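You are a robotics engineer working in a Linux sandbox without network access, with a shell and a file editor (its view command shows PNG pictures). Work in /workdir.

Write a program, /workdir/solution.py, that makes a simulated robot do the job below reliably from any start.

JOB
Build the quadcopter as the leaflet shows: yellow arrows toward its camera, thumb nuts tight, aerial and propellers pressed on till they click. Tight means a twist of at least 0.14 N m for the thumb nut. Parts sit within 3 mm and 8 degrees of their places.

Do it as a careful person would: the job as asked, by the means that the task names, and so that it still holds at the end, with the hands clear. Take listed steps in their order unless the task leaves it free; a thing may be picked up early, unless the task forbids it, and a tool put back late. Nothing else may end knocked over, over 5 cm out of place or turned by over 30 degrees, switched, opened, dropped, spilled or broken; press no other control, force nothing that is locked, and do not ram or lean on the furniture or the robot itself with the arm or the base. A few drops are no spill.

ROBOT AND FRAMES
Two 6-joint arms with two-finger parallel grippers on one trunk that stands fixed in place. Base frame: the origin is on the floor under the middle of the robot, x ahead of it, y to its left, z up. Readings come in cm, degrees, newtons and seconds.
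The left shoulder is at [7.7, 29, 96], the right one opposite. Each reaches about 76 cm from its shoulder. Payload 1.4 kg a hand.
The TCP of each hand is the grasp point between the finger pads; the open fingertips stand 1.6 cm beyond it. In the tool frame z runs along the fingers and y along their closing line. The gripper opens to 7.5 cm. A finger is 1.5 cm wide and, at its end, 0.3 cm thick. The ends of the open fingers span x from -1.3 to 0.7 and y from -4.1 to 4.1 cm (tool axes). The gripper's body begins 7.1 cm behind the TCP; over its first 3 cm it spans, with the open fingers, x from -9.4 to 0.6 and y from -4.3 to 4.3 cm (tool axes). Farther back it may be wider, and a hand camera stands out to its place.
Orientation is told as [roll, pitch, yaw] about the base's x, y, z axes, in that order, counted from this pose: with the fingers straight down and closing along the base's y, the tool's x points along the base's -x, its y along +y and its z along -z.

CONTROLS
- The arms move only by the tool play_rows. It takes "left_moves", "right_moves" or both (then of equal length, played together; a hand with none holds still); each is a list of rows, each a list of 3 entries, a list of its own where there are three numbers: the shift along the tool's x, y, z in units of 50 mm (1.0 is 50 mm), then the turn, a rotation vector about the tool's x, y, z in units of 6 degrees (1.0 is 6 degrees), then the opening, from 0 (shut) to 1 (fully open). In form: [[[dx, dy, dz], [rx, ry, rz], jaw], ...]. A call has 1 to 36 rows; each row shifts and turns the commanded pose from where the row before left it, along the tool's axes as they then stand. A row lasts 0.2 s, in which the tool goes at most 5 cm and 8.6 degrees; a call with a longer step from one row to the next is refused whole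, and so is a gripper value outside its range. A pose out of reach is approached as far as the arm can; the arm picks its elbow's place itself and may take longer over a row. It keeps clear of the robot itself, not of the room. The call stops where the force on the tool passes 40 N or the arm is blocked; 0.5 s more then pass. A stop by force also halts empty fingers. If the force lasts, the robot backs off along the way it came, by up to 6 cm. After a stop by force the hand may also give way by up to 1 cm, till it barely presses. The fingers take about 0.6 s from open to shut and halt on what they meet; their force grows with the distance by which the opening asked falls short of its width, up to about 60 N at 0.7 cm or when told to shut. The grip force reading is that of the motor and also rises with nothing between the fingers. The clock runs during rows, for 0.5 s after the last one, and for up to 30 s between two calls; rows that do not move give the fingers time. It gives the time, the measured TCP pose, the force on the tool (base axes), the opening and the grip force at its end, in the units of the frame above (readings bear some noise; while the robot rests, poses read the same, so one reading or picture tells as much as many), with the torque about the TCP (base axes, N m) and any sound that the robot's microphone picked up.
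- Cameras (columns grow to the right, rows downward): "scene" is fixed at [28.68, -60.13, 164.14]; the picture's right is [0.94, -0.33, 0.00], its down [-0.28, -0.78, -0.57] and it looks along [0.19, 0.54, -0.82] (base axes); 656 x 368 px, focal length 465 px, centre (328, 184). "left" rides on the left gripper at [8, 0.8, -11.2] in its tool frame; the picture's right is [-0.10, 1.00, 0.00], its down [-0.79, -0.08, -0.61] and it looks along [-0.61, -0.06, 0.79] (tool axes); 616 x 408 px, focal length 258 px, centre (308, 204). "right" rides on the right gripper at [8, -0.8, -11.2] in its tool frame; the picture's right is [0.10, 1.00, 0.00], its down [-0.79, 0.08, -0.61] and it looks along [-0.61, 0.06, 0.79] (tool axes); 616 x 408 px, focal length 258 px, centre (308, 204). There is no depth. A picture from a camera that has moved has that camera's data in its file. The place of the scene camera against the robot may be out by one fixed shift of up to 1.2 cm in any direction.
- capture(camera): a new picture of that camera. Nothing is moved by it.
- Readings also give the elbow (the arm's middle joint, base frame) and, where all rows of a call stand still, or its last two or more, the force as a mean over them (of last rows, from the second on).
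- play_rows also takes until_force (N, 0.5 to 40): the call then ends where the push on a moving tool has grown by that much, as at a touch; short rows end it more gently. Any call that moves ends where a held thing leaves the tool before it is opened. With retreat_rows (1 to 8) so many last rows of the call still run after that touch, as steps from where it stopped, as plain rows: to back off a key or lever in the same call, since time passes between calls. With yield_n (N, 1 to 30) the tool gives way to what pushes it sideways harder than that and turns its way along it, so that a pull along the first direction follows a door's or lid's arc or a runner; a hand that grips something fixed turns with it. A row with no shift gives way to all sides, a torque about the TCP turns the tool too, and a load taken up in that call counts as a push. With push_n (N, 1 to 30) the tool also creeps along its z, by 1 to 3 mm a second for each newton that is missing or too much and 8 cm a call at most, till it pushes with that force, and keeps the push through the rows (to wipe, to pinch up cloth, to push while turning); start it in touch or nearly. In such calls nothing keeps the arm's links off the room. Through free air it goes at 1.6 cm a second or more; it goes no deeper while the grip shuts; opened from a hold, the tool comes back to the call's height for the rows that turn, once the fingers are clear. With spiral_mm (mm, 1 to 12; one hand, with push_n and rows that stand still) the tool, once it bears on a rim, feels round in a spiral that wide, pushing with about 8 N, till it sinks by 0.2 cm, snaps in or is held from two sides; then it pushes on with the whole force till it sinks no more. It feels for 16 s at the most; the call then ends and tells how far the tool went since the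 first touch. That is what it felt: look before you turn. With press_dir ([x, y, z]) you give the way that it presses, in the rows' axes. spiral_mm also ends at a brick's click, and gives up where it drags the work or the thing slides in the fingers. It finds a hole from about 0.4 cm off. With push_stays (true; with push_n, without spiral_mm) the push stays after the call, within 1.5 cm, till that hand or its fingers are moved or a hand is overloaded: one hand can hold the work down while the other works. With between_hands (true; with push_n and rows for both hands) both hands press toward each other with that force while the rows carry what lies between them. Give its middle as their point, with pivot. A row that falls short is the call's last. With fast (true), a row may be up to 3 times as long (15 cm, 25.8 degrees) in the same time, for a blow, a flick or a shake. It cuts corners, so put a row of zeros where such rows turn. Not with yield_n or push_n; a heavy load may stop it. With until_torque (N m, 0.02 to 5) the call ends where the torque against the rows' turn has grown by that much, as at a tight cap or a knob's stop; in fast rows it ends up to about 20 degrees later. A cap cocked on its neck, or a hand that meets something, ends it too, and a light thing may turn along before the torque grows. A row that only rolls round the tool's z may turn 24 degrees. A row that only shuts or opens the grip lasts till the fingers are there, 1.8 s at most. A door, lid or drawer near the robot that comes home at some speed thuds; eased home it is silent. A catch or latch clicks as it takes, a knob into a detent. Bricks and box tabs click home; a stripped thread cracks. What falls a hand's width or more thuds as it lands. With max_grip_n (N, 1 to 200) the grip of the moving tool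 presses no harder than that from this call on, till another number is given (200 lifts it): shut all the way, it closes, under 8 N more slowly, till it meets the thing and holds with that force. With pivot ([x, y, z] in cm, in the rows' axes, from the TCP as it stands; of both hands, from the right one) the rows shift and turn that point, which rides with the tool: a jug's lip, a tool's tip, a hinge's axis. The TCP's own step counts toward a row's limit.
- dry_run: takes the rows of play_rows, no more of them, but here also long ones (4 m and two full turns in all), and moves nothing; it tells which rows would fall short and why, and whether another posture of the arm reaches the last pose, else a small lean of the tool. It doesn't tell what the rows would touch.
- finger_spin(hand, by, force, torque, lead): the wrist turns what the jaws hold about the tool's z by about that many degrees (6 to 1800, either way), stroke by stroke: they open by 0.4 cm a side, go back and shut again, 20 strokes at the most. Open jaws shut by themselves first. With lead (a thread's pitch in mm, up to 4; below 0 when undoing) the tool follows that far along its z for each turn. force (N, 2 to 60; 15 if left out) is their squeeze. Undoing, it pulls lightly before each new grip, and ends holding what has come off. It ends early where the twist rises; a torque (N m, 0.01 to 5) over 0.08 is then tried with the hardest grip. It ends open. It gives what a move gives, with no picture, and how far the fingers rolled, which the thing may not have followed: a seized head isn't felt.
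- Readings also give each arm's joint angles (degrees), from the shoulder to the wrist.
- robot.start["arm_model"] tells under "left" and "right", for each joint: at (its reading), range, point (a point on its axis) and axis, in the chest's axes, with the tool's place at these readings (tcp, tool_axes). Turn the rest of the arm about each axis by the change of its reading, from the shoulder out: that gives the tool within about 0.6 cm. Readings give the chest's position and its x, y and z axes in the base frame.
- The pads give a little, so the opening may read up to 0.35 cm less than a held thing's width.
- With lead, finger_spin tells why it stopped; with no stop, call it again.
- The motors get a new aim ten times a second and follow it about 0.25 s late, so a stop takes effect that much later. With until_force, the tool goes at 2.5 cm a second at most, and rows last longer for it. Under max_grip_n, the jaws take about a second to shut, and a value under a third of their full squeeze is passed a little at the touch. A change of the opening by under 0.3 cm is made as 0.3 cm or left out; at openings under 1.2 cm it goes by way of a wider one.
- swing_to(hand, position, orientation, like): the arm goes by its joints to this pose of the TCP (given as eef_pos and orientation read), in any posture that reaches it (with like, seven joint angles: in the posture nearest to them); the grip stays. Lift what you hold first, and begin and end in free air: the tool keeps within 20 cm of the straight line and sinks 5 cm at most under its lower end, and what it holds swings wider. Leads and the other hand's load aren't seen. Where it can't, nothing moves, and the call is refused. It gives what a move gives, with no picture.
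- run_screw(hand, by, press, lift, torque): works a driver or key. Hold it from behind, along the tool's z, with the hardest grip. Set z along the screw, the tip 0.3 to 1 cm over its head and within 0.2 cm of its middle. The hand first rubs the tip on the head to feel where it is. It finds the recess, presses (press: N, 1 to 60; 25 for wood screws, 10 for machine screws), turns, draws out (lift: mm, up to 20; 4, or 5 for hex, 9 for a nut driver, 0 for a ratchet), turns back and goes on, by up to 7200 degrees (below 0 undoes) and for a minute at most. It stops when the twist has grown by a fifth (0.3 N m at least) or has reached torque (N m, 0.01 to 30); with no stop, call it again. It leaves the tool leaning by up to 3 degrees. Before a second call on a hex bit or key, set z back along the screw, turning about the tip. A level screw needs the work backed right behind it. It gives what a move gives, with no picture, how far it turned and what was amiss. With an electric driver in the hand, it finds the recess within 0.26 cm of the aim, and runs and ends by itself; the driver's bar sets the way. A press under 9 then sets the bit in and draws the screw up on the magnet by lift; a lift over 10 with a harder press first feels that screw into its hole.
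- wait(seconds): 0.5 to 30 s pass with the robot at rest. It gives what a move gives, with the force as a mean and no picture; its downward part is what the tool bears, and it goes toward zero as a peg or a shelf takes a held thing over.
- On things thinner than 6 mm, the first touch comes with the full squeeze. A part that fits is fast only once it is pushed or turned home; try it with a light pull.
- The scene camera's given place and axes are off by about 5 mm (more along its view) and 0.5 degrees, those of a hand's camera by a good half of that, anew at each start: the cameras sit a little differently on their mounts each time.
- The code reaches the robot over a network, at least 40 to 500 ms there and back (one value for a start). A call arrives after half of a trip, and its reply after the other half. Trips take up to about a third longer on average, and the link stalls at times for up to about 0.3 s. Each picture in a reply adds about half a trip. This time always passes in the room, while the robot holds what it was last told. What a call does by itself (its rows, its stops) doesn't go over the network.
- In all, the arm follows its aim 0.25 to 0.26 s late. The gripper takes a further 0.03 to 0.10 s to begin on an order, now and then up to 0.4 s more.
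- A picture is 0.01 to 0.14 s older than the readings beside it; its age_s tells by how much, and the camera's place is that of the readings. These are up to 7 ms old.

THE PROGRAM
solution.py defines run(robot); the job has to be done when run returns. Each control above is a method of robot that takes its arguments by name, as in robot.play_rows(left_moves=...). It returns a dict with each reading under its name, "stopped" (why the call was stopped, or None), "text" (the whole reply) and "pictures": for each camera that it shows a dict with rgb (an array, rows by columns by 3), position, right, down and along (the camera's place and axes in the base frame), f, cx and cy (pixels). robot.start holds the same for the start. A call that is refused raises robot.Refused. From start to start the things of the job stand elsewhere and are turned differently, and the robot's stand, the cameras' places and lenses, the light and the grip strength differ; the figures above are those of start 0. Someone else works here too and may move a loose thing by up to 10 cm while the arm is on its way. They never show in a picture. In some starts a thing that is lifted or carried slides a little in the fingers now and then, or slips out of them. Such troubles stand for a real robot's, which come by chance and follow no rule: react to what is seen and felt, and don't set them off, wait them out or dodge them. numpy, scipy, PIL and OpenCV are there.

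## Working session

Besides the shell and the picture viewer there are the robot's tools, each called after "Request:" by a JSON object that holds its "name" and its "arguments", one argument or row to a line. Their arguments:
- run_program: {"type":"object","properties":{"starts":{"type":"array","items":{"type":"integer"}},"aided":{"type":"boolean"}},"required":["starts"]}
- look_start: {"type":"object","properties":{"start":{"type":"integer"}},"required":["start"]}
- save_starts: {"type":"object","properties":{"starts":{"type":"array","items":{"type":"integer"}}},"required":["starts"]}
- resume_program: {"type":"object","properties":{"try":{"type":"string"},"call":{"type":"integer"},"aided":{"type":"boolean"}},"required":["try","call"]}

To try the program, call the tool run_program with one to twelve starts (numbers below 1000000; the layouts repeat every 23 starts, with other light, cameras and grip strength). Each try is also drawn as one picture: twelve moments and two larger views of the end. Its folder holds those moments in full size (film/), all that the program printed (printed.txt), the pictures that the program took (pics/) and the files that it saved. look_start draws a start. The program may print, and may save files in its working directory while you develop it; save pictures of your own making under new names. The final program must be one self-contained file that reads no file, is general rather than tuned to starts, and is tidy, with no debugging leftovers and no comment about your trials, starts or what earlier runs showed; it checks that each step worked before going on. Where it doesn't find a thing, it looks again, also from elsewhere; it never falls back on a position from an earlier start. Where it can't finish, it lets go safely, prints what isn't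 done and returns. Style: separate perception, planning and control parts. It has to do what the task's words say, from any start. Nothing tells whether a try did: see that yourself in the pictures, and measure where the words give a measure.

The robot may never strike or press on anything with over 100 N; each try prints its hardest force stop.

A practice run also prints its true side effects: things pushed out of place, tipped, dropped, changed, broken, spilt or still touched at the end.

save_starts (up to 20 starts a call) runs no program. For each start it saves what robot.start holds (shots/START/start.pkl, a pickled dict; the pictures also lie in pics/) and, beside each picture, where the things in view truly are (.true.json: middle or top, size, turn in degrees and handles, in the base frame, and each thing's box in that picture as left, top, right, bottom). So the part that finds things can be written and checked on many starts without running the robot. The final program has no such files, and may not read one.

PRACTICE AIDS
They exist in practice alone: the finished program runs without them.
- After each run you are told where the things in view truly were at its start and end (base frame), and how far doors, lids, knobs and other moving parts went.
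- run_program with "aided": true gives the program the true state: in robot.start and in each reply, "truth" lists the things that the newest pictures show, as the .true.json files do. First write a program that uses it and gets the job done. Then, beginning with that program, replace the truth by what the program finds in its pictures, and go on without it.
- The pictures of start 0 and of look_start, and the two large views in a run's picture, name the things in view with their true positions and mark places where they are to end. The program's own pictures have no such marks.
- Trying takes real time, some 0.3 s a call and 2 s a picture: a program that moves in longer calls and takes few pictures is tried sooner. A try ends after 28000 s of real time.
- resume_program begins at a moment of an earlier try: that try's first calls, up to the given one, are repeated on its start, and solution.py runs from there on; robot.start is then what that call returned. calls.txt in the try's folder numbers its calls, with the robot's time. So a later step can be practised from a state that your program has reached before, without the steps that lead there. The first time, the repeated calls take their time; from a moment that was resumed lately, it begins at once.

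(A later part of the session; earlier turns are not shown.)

View /tmp/m.png

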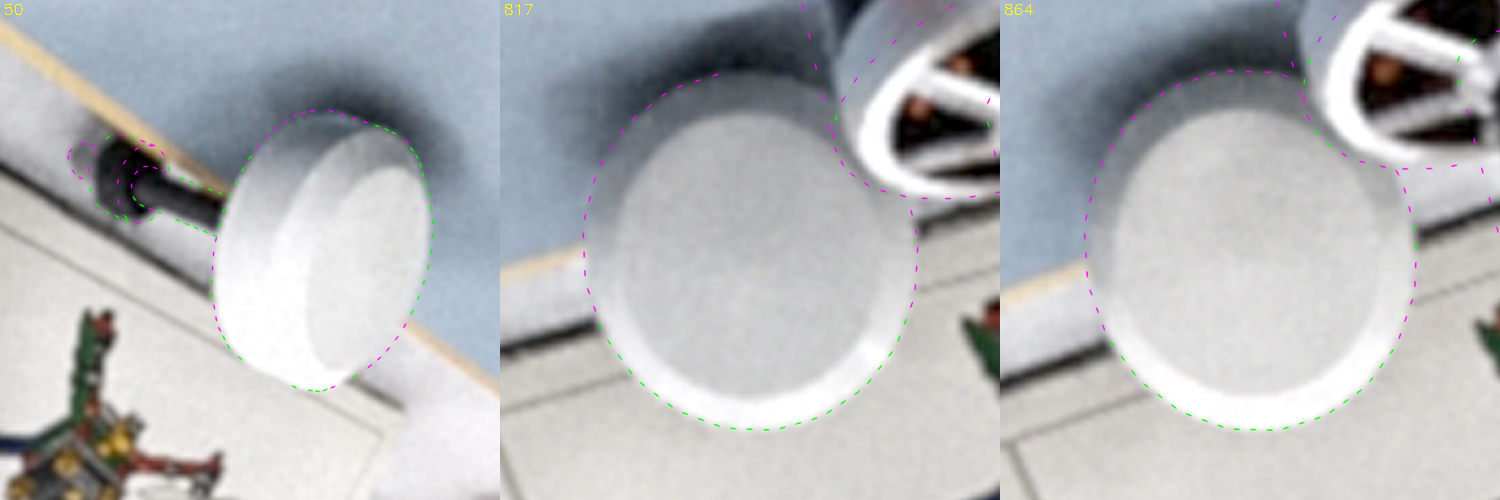

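```bash
cd /workdir; ls; wc -l src/*.py; cat src/80_job.py
```

```text
build.sh
dev
hist
pics
runs
shots
solution.py
src
start0
   224 src/10_geometry.py
   277 src/20_parts.py
   179 src/30_kinematics.py
   195 src/40_views.py
   206 src/45_fit.py
   299 src/50_find.py
   141 src/55_scene.py
   709 src/60_plan.py
   220 src/70_control.py
   571 src/80_job.py
  3021 total


# ========================================================================= control: handling parts

class Handler:
    """Moves the hands about, looks with them, and takes parts up and puts them down."""
    HOVER = 3.0

    def __init__(self, robot):
        self.rig = Rig(robot)
        self.scene = self.planner = None

    def relief(self):
        return self.planner.fixed_relief(self.scene.loose) if self.planner else Relief([])

    def travel(self, hand, goal, opening, other_goal=None):
        """Takes a hand to a pose through free air, and the other one to its goal or out of the way; tells if it is there."""
        other = self.rig.other(hand)
        for _ in range(2):
            routes = self._routes(hand, goal, other_goal)
            if routes is None:
                return False
            moves = {hand: (routes[0], opening)} | ({other: (routes[1], FULL_OPENING)} if np.ptp(routes[1], axis=0).any() else {})
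            if self.rig.follow(moves):
                break
        miss = offset(hand.tool, goal)
        return norm(miss[:3]) < 2.5 and norm(miss[3:]) < rad(15)

    def _routes(self, hand, goal, other_goal):
        """Routes of equal length for both hands, by way of poses at the sides if they would come too near."""
        other, relief = self.rig.other(hand), self.relief()

        def route(own, start, end):
            load = apply(own.held.pose, own.held.shape.cloud) if own.held else np.zeros((0, 3))
            return start[None] if start is end else route_between(own.chain, start, end, relief, load)

        if other_goal is None:
            roomy = arm_gaps(hand.chain, route(hand, hand.tool, goal), other.chain, other.tool[None]).min() > ARMS_APART + 7
            other_goal = other.tool if roomy else home_pose(other.chain)
        for by_way_of in ([], [(hand.tool, aside_pose(other.chain))], [(aside_pose(hand.chain), aside_pose(other.chain))]):
            stops = [(hand.tool, other.tool), *by_way_of, (goal, other_goal)]
            legs = [staggered([hand.chain, other.chain], [route(hand, a[0], b[0]), route(other, a[1], b[1])])
                    for a, b in zip(stops, stops[1:])]
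            if all(legs):
                return [np.concatenate(own) for own in zip(*legs)]
        return None

    def go_home(self):
        left, right = self.rig.hands
        self.travel(left, home_pose(left.chain), FULL_OPENING, home_pose(right.chain))

    def look(self, *hands):
        views = self.rig.look(*hands)
        if self.scene:
            self.scene.balance(views)
        return views

    def look_from(self, stations):
        """Pictures from both hands at each of these pairs of poses."""
        views, (left, right) = [], self.rig.hands
        for left_goal, right_goal in stations:
            self.travel(left, left_goal, FULL_OPENING, right_goal)
            views += self.look(left, right)
        return views

    def survey(self, scatter):
        return self.look_from(survey_stations(self.relief(), scatter))

    def look_round(self, place, count):
        return self.look_from(round_of(self.scene.chains, place, count, self.relief()))

    def search(self, place=None):
        """Looks for missing parts: round the place where one was lost, then over the whole mat, then on the drone."""
        scene = self.scene
        if place is not None:
            place = np.r_[place[:2], MAT_TOP + 1]
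            scene.search_near(self.look_round(place, 3), place)
        if place is None or any(map(scene.missing, LOOSE_KINDS)):
            scene.search(self.survey(1))
        if any(map(scene.missing, LOOSE_KINDS)):
            scene.search_near(self.look_round(scene.built[0].middle, 4), scene.built[0].middle)

    def lose(self, part):
        self.scene.loose.remove(part)
        self.search(part.middle)

    def take(self, hand, move):
        """Grips the move's part and lifts it; tells whether the hand then holds it."""
        part, rig, tries = move.taking.part, self.rig, self.planner.tries
        grasp = inverse(part.pose) @ move.taking.pose @ move.grip
        tries[part.kind] += 1
        if not self._come_over(hand, move, grasp, tries[part.kind]):
            return False
        beside = moved(part.pose @ grasp, lead_in(part, grasp))
        rig.settle(hand, approach(beside, 1.4), 0.25 * (move.taking.opening - move.width), 0.5, 2)
        rig.glide(hand, moved(beside, 0.1 * Z), 0.5)
        rig.settle(hand, part.pose @ grasp, 0.12, 0.13, 3)
        miss = offset(hand.tool, part.pose @ grasp) * [1, 0, 1, 0, 1, 0]
        if norm(miss[:3]) < min(0.2 + 0.1 * tries[part.kind] + 0.2 * (move.width > 2.9), 0.7):
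            rig.shut(hand, gently=part.kind in PROPELLERS and not move.leaving.slot)
        excess, slant = hand.stance.width - move.width + 0.1, angle_between(grasp[:3, 1], move.grip[:3, 1])
        if hand.opening or not -0.35 < excess < 0.35 + 1.6 * slant * (move.width > 2.9):
            self._come_off(hand, move, tries[part.kind])
            return False
        tries[part.kind] = 0
        self.scene.loose.remove(part)
        hand.held = Body(part.shape, nudge(miss) @ inverse(move.grip if excess < 0.35 else grasp), hand.side, part.kind)
        hand.grip, hand.held_width = inverse(hand.held.pose), hand.stance.width
        self.scene.carried.append(hand.held)
        rig.glide(hand, moved(hand.tool, self.HOVER * Z), 1.2)
        self.check_hold(hand)
        return True

    def _come_over(self, hand, move, grasp, tries):
        """Brings the open hand over a part; tells whether its camera finds the part as it was planned for."""
        part, scene = move.taking.part, self.scene
        expected = part.pose
        if not self.travel(hand, overlook(part.pose @ grasp), move.taking.opening):
            return False
        first = self.look(hand)
        score = scene.refit(part, first, 0.35)
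        as_planned = part.kind.alike(part.pose, expected, 0.7, 8)
        if score < scene.DOUBTFUL and tries > 1:
            self.planner.blame(part.kind, move.grip)
        if score < (scene.DOUBTFUL if tries > 1 else scene.LIKELY) or not as_planned and tries % 3 == 0:
            self.lose(part)
        if not (as_planned and part in scene.loose):
            return False
        self.rig.glide(hand, approach(part.pose @ grasp, 1.6), 1.2)
        second = self.look(hand)
        scene.best_fit(part, [part.pose], first + second, (0.15, 0.15, 0.1), part.kind.lying_spread(6))
        if agreement(part, second, scene.bodies) < min(score, scene.CONVINCING) / 4:
            self.rig.glide(hand, moved(hand.tool, self.HOVER * Z))
            self.look_again(hand, part)
            return False
        return True

    def _come_off(self, hand, move, tries):
        """Takes the hand off a part that it has failed to grip, and finds that part again."""
        part = move.taking.part
        self.planner.blame(part.kind, move.grip)
        self.rig.trace(hand, [hand.tool], move.taking.opening)
        self.rig.glide(hand, moved(hand.tool, self.HOVER * Z))
        if tries % 2:
            self.look_again(hand, part)
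        else:
            self.lose(part)

    def drag(self, board, side, tools):
        """Draws a board nearer with the shut fingertips, and finds it again."""
        hand, expected = self.rig.hand(side), board.pose
        if self.travel(hand, overlook(tools[0]), 0) and self.scene.refit(board, self.look(hand), 0.35) > self.scene.DOUBTFUL:
            tools = moved(tools, (board.pose - expected)[:3, 3])
            self.rig.glide(hand, moved(tools[0], 0.5 * Z), 1.2)
            self.rig.settle(hand, moved(tools[0], 0.2 * Z), 0.25, 0.3, 1)
            self.rig.press(hand, [tools[0]] * 3 + [*tools] + [tools[-1]] * 3, [1, 3, 5] + [6] * len(tools) + [5, 2, 0])
            self.rig.glide(hand, moved(hand.tool, self.HOVER * Z), free=False)
        self.lose(board)

    def look_again(self, hand, part):
        """Fits a lying part anew with the camera of the hand that is over it, and searches if that doesn't show it."""
        rise = part.middle[2] + 7 - (hand.tool @ hand.chain.mount)[2, 3]
        if rise > 1:
            self.rig.glide(hand, moved(hand.tool, rise * Z), 1.5)
        if self.scene.refit(part, self.look(hand), 0.4) < self.scene.DOUBTFUL:
            self.lose(part)

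    def check_hold(self, hand):
        """Measures with the hand's own camera how its part lies in the fingers."""
        views, scene = self.look(hand), self.scene
        Fit(views, scene.bodies, Unknowns({hand.held: hand.hold_belief()}, [], [])).run(10, 6, 3)
        if agreement(hand.held, views, scene.bodies) < scene.CONVINCING and scene.find_in_hand(hand.held, views):
            hand.grip = inverse(hand.held.pose)

    def adapted(self, hand, leaving, grip):
        """The way of leaving the held part that was planned for this grip, or, if it has slid far, another one or None."""
        if not hand.has_slid(grip):
            return leaving
        if leaving.slot:
            return self.planner.refitting(hand.chain, hand.held, hand.held_width, leaving)
        return self.free_spot(hand, leaving.pose @ grip)

    def free_spot(self, hand, tool):
        """Where to leave the held part with the hand turned about as at this pose, or None."""
        return self.planner.any_spot(hand.chain, hand.held.kind, inverse(hand.held.pose), hand.held_width, tool @ hand.held.pose)

    def release(self, hand):
        """Forgets the hold on a part; returns the part as it was last held."""
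        part = Body(hand.held.shape, hand.part_pose, kind=hand.held.kind)
        self.scene.carried.remove(hand.held)
        hand.held = None
        return part

    def let_go(self, hand, play):
        """Opens the fingers and lifts the hand off the part, which it returns."""
        part = self.release(hand)
        self.rig.trace(hand, [hand.tool])
        self.rig.open(hand, hand.held_width + 0.1 + 2 * play)
        self.rig.glide(hand, moved(hand.tool, self.HOVER * Z))
        return part

    def put_down(self, hand, leaving, grip):
        """Puts the held part down at the spot that was planned for this grip, or at another if it has slid; else it stays held."""
        for _ in range(3):
            leaving, grip = self.adapted(hand, leaving, grip), inverse(hand.held.pose)
            if not (leaving and self.travel(hand, moved(leaving.pose @ grip, self.HOVER * Z), 0)):
                return
            self.check_hold(hand)
            if not hand.has_slid(grip):
                self._set_down(hand, leaving)
                return

    def _set_down(self, hand, leaving):
        tool = leaving.pose @ inverse(hand.held.pose)
        self.rig.glide(hand, moved(tool, 0.5 * Z))
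        self.rig.settle(hand, moved(tool, 0.05 * Z), 0.25, 0.12, 2)
        part = self.let_go(hand, Grips.PLAY)
        part.pose = leaving.rest
        self.scene.loose.append(part)
        self.look_again(hand, part)

    def set_aside(self, hand):
        """Puts the held part on the mat: at a free spot, or else straight down where the hand is."""
        for _ in range(3):
            leaving = hand.held and self.free_spot(hand, hand.tool)
            if leaving:
                self.put_down(hand, leaving, inverse(hand.held.pose))
        if hand.held:
            height = max(apply(hand.part_pose, hand.held.shape.corners)[:, 2].min() - MAT_TOP, 0.5)
            self.rig.trace(hand, moved(hand.tool, -np.arange(0, height, 0.4)[:, None] * Z), until_force=10)
            self.search(self.let_go(hand, Grips.PLAY).middle)


# =========================================================================== control: fitting parts

class Fitter(Handler):
    """Puts held parts into their slots, and makes them fast."""
    NUT_WIDTH, NUT_TWIST, NUT_FOLLOWS = 2 * NUT.shape.high[0], 0.24, 0.9
    NUT_OPENING = NUT_WIDTH + 2 * Grips.LEAST_PLAY

    def fit(self, hand, leaving, grip):
        """Fits the held part in its slot, where it was to be left with this grip; tells whether that went at the first go."""
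        slot, tries = leaving.slot, 0
        for _ in range(4):
            leaving, grip = self.adapted(hand, leaving, grip), inverse(hand.held.pose)
            if not leaving or tries == 2:
                break
            seat = Seat(slot, inverse(slot.goal) @ leaving.pose)
            if not self.bring(hand, seat) or hand.has_slid(grip):
                continue
            tries += 1
            seated = self.engage(hand, seat) and self.lower(hand, seat) and (not slot.kind.push or self.click_home(hand, seat))
            if seated or not self.withdraw(hand, seat):
                self.leave(hand, seat)
                return seated and tries == 1
        return False

    def withdraw(self, hand, seat):
        """Draws the held part straight up off its slot; if it sticks there, the hand goes back and says so."""
        start, rise = hand.tool, max(seat.slot.entry + 1.5 - seat.height_of(hand.part_pose), 1.5)
        self.rig.trace(hand, [start])
        self.rig.glide(hand, moved(start, rise * Z), free=False)
        stuck = hand.tool[2, 3] - start[2, 3] < rise - 1
        if stuck:
            self.rig.glide(hand, start, free=False)
        return not stuck

    def align(self, hand, seat, reach=6):
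        """Measures with both cameras how the held part lies in the hand and stands to the part that is to bear it."""
        views, scene, host = self.look(*self.rig.hands), self.scene, seat.slot.host.part
        hosts = {} if host.kind is BASE else {host: host.belief(0.03, 0.5)}
        score = scene.measure({hand.held: hand.hold_belief()} | hosts, views, reach, 5, 3)[0]
        if score < scene.CONVINCING and scene.find_in_hand(hand.held, views):
            hand.grip = inverse(hand.held.pose)
            score = scene.measure({hand.held: hand.hold_belief()} | hosts, views, 5, 3)[0]
        return score > scene.FAINT

    def bring(self, hand, seat):
        """Takes the held part to just over its slot, with the other hand looking on; tells whether the cameras show it there."""
        entry, other = seat.slot.entry, self.rig.other(hand)
        tools = moved(seat.pose @ inverse(hand.held.pose), np.array([entry + 0.3, entry + 2.2, 0, entry + 5])[:, None] * Z)
        for margin in (2, 6, 0.5, np.inf):
            watch = watch_pose(other.chain, other.tool, apply(seat.pose, entry * Z), hand.chain, tools, hand.stance.width,
                               self.relief(), self.scene.built, margin)
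            if (watch is not None or margin == np.inf) and self.travel(hand, tools[1], 0, watch):
                self.rig.glide(hand, moved(tools[1], -Z))
                return self.align(hand, seat, 10)
        return False

    def engage(self, hand, seat):
        """Sets the held part on its post or into its socket; tells whether it has gone in."""
        rig, entry = self.rig, seat.slot.entry
        for attempt in range(3):
            rig.glide(hand, seat.raised(entry + 0.4) @ inverse(hand.held.pose))
            self.align(hand, seat)
            if hand.chain.room(seat.raised(np.array([0, entry])) @ inverse(hand.held.pose)).min() < 0:
                return False
            for aside in [0] + [0.15 * np.exp(1j * (attempt + 2.1 * k)) for k in range(3 * bool(attempt))]:
                mouth = moved(seat.raised(entry), [aside.real, aside.imag, 0])
                rig.settle(hand, moved(mouth, 0.25 * Z) @ inverse(hand.held.pose), 0.07, 0.15, 2)
                rig.press(hand, moved(mouth, np.array([0.1, 0, 0, 0, 0])[:, None] * Z), [0, 0, 1, 2, 3])
                sunk = seat.height_of(hand.part_pose) < entry - min(0.35, entry / 3)
                if seat.aside_of(hand.part_pose) < 0.5 and (self.screw_on(hand, seat) if seat.slot.kind is NUT else sunk):
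                    return True
                rig.press(hand, moved(mouth, np.array([0, 0.2, 0.3])[:, None] * Z), 0)
        return False

    def holds_fast(self, hand):
        """Whether the held part stays where it is under a light pull."""
        before = hand.part_pose
        self.rig.press(hand, moved(before, np.array([0, 0.4, 0.8, 1.2, 1.2])[:, None] * Z), 0)
        fast = hand.part_pose[2, 3] - before[2, 3] < 0.7
        self.rig.press(hand, [before] * 2, 0)
        return fast

    def screw_on(self, hand, seat):
        """Gives the held nut its first turn on the post; tells whether the thread has taken it."""
        poses = seat.raised(seat.height_of(hand.part_pose)) @ turn(Z, -FIRST_TWIST * np.array([0.25, 0.5, 0.75, 1, 1, 1]))
        self.rig.press(hand, hand.within_reach(poses @ inverse(hand.held.pose)) @ hand.held.pose, [3, 3, 3, 3, 1, 0])
        return self.holds_fast(hand)

    def lower(self, hand, seat):
        """Slides the held part down to its seat or catch, and wriggles it where it hangs; tells whether it has come there."""
        kind = seat.slot.kind
        if kind is NUT:
            return True
        low_enough = 0.38 if kind.push else seat.slot.entry - 1.2 if kind is SPACER else 0.2
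        for force in (2, 3, 4, 5):
            height = seat.height_of(hand.part_pose)
            heights = np.r_[np.arange(height, 0.8, -0.5), np.arange(min(height, 0.8), 0, -0.25), 0, 0]
            self.rig.press(hand, seat.raised(heights), np.r_[np.full(len(heights) - 1, force - 2), force])
            self.align(hand, seat, 8)
            height = seat.height_of(hand.part_pose)
            if seat.aside_of(hand.part_pose) > 0.5:
                return False
            if height < low_enough:
                return True
            phases = np.linspace(0, 4 * np.pi, 21)
            wriggle = turn(Z, rad(5) * np.sin(phases / 2)) @ turn(X, rad(2) * np.sin(phases)) @ turn(Y, rad(2) * np.sin(1.5 * phases))
            self.rig.press(hand, seat.raised(height) @ wriggle, np.minimum(np.arange(len(phases)) - 2, force))
        return False

    def click_home(self, hand, seat):
        """Presses the held part on, harder each time, till it clicks; tells whether it has, or at least holds a pull."""
        slot, at = seat.slot, seat.raised(seat.height_of(hand.part_pose))
        for force in slot.kind.push * np.array([1, 1.2, 1.4, 1.6]):
            self.rig.heard = ""
            self.rig.press(hand, [at] * 12, force * np.array([0.3, 0.55, 0.75, 0.9, 1, 1, 1, 0.75, 0.5, 0.25, 0, 0]), slot.kind in PROPELLERS)
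            slot.fast = "snap" in self.rig.heard or "click" in self.rig.heard
            if slot.fast:
                return True
        return self.holds_fast(hand)

    def leave(self, hand, seat):
        """Lets the part go. Unless it is fast, it counts as fitted only if the cameras then show it in its place."""
        slot, scene = seat.slot, self.scene
        slot.part = part = self.let_go(hand, Grips.LEAST_PLAY)
        scene.built.append(part)
        if slot.fast:
            part.pose = seat.pose
            return
        views = self.look(*self.rig.hands)
        if scene.measure({part: part.belief(0.2, 3)}, views, 10, 5, 3)[0] < scene.CONVINCING or not slot.holds(part.pose):
            scene.best_fit(part, [part.pose, *seat.raised(np.linspace(0, slot.entry, 6))], views, 0.2, 4)
        self.confirm([slot], views)

    def confirm(self, slots, views):
        """Takes the parts of these slots for loose ones again if the views don't show them in their places."""
        for slot in slots:
            part = slot.part
            shown = agreement(part, views, self.scene.bodies) > self.scene.FAINT
            if not (shown and slot.holds(part.pose)):
                slot.part = None
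                self.scene.built.remove(part)
                self.scene.loose.append(part)
                if not shown:
                    self.lose(part)

    def tighten(self, slot):
        """Runs a nut down its post and draws it up; it is fast once it resists the twist and is seen on its seat."""
        side, tools = self.planner.stroke(slot)
        hand, rig = self.rig.hand(side), self.rig
        slot.tightenings += 1
        if not self.travel(hand, moved(tools[-1], self.HOVER * Z), self.NUT_OPENING):
            return
        rig.glide(hand, moved(tools[-1], 1.9 * Z))
        height = max(self.gauge(hand, slot), THREAD_RUN * (slot.tightenings == 1))
        rig.settle(hand, moved(tools[-1], (height + 1.2) * Z), 0.12, 0.3, 2)
        rig.settle(hand, moved(tools[-1], height * Z), 0.15, 0.2, 3)
        resists = self.run_down(hand, tools, slot.part, height) and self.draw_up(hand, tools)
        rig.trace(hand, [hand.tool], self.NUT_OPENING)
        rig.glide(hand, moved(hand.tool, self.HOVER * Z))
        slot.fast = self.gauge(hand, slot) < 0.25 and resists

    def gauge(self, hand, slot):
        """Measures with a hand's camera where that hand is, and how high a nut stands over its seat."""
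        nut = slot.part
        nut.pose = moved(slot.goal, (nut.middle[2] - slot.goal[2, 3] - NUT_TALL / 2) * Z)
        self.scene.measure({nut: nut.belief((0.02, 0.02, 0.15), 0.5)}, self.look(hand), 8, 4, 3)
        return np.clip(nut.pose[2, 3] - slot.goal[2, 3], 0, slot.entry)

    def grips_nut(self, hand):
        return abs(hand.stance.width - self.NUT_WIDTH + 0.1) < 0.3

    def run_down(self, hand, tools, nut, height):
        """Turns a nut that stands so high down to its seat, with a light grip; tells whether the fingers have kept finding it."""
        advance = self.NUT_FOLLOWS * self.rig.STROKES * (len(tools) - 1) * STROKE_STEP * THREAD_PITCH / (2 * np.pi)
        for left in np.arange(height, -0.04, -advance):
            if self.rig.ratchet(hand, moved(tools, max(left, 0) * Z), self.NUT_OPENING, self.NUT_WIDTH - 0.45) or not self.grips_nut(hand):
                return False
            nut.pose = moved(nut.pose, -np.clip(left, 0, advance) * Z)
            if hand.twist > 0.8 * self.NUT_TWIST:
                break
        return True

    def draw_up(self, hand, tools):
        """Gives a nut strokes with the hardest grip; tells whether two of them running have met the full twist."""
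        firm = 0
        for _ in range(12):
            self.rig.regrip(hand, tools, self.NUT_OPENING)
            if not self.grips_nut(hand):
                break
            stopped = self.rig.trace(hand, hand.within_reach(tools[1:]), until_torque=self.NUT_TWIST)
            firm = firm + 1 if stopped and "torque" in stopped else 0
            if firm == 2 or stopped and not firm:
                break
        return firm == 2


# ================================================================================= control: the job

class Builder(Fitter):
    """Goes through the leaflet step by step, and looks each step over before the next."""
    MOST_ROUNDS, MOST_DEAD_ENDS, MOST_TIGHTENINGS, MOST_DRAGS = 110, 5, 4, 2

    def __init__(self, robot):
        super().__init__(robot)
        self.steps, self.checked, self.dead_ends, self.shaken = [], 0, 0, False
        self.drags = {POWER_BOARD: 0, DECK: 0}

    def begin(self):
        """Surveys the table; tells whether the base plate is found."""
        for scatter in (0, 1, 1):
            self.scene = Scene(self.survey(scatter), {hand.side: hand.chain for hand in self.rig.hands})
            if self.scene.built:
                self.planner, self.steps = Planner(self.scene), leaflet_steps(self.scene.built[0])
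                if any(map(self.scene.missing, LOOSE_KINDS)):
                    self.search()
                return True
        return False

    def build(self):
        """Works till all steps are checked or nothing more can be done, and ends with the hands empty and clear."""
        for _ in range(self.MOST_ROUNDS):
            if self.checked == len(self.steps) or self.dead_ends == self.MOST_DEAD_ENDS:
                break
            self.guarded(self.advance)
        self.guarded(self.empty_hands)
        self.go_home()

    def guarded(self, action):
        """Runs an action, and looks for the part if one slips out of the fingers on the way."""
        try:
            action()
        except Dropped as dropped:
            hand = dropped.args[0]
            self.planner.blame(hand.held.kind, hand.grip)
            place = self.let_go(hand, Grips.PLAY).middle
            self.search(place)
            self.doubt(place)
        except (self.rig.robot.Refused, ValueError) as error:
            print("A move was given up:", error)
            self.dead_ends += 1
            for hand in self.rig.hands:
                self.rig.regain(hand)

    def doubt(self, place):
        """If something has gone amiss near the drone, has it found anew, and its last step looked over unless a nut holds it."""
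        self.shaken |= norm((place - self.scene.built[0].middle)[:2]) < 16
        if self.shaken and not any(slot.fast for step in self.steps for slot in step):
            self.checked = min(self.checked, max(sum(all(slot.done for slot in step) for step in self.steps) - 1, 0))

    def empty_hands(self):
        for hand in self.rig.hands:
            if hand.held:
                self.set_aside(hand)

    def advance(self):
        """Does the next thing that the first unchecked step needs."""
        step = self.steps[self.checked]
        self.empty_hands()
        if self.shaken:
            self.scene.relocate(self.look_round(self.scene.built[0].middle, 2))
            self.shaken = False
        self.adopt(step)
        slack = [slot for slot in step if slot.kind is NUT and slot.part and not slot.fast and slot.tightenings < self.MOST_TIGHTENINGS]
        if slack:
            self.tighten(slack[0])
            self.inspect(slack[:1])
        elif all(slot.part for slot in step):
            if self.inspect(step):
                self.checked, self.dead_ends = self.checked + 1, 0
        elif not self.draw_nearer():
            if move := self.planner.next_move(self.open_steps()):
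                self.carry_out(move)
            else:
                self.reconsider(step)

    def draw_nearer(self):
        """Drags a board that lies awkwardly, a few times and once more for each vain try; tells whether it has."""
        for board in self.scene.loose:
            kind = board.kind
            if kind in self.drags and self.drags[kind] < self.MOST_DRAGS + self.planner.tries[kind] + self.dead_ends:
                if drag := self.planner.is_awkward(board) and self.planner.dragging(board):
                    self.drags[kind] += 1
                    self.drag(board, *drag)
                    return True
        return False

    def reconsider(self, step):
        """With no move in sight, looks for missing parts and, by turns, finds one of the step's parts anew."""
        self.dead_ends += 1
        parts = [part for part in self.scene.loose if any(part.kind is slot.kind and not slot.part for slot in step)]
        if parts and self.dead_ends % 2:
            self.lose(parts[RANDOM.integers(len(parts))])
        else:
            self.search()

    def open_steps(self):
        return [slots for slots in ([slot for slot in step if not slot.part] for step in self.steps) if slots]

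    def adopt(self, step):
        """Counts those parts as fitted that were taken for loose ones, but sit in their slots."""
        for slot, part in itertools.product(step, list(self.scene.loose)):
            if not slot.part and part.kind is slot.kind and (slot.fast or not slot.kind.push) and slot.holds(part.pose):
                slot.part = part
                self.scene.loose.remove(part)
                self.scene.built.append(part)

    def inspect(self, step):
        """Looks from all round at the parts of a step that aren't fast; tells whether they sit in their slots."""
        slots = [slot for slot in step if not slot.fast]
        if slots:
            views = self.look_round(np.mean([slot.part.middle for slot in slots], 0), 2)
            self.scene.relocate(views)
            self.scene.measure({slot.part: slot.part.belief(0.1, 2) for slot in slots}, views, 8, 4, 3)
            self.confirm(slots, views)
        return all(slot.part for slot in step)

    def carry_out(self, move):
        hand, slot = self.rig.hand(move.side), move.leaving.slot
        if not self.take(hand, move):
            return
        if not slot:
            self.put_down(hand, move.leaving, move.grip)
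            return
        slot.tried.append(move.leaving.pose @ move.grip)
        if not (self.fit(hand, move.leaving, move.grip) and slot.part):
            self.doubt(slot.goal[:3, 3])

    def undone(self):
        return [slot.name + (" isn't known to be fast" if slot.part else " isn't fitted") for step in self.steps for slot in step if not slot.done]


def run(robot):
    builder = Builder(robot)
    if builder.begin():
        builder.build()
        print("Not done: " + "; ".join(builder.undone()) + "." if builder.undone() else "The quadcopter is built.")
    else:
        print("Not done: the base plate wasn't found, so nothing was built.")
```

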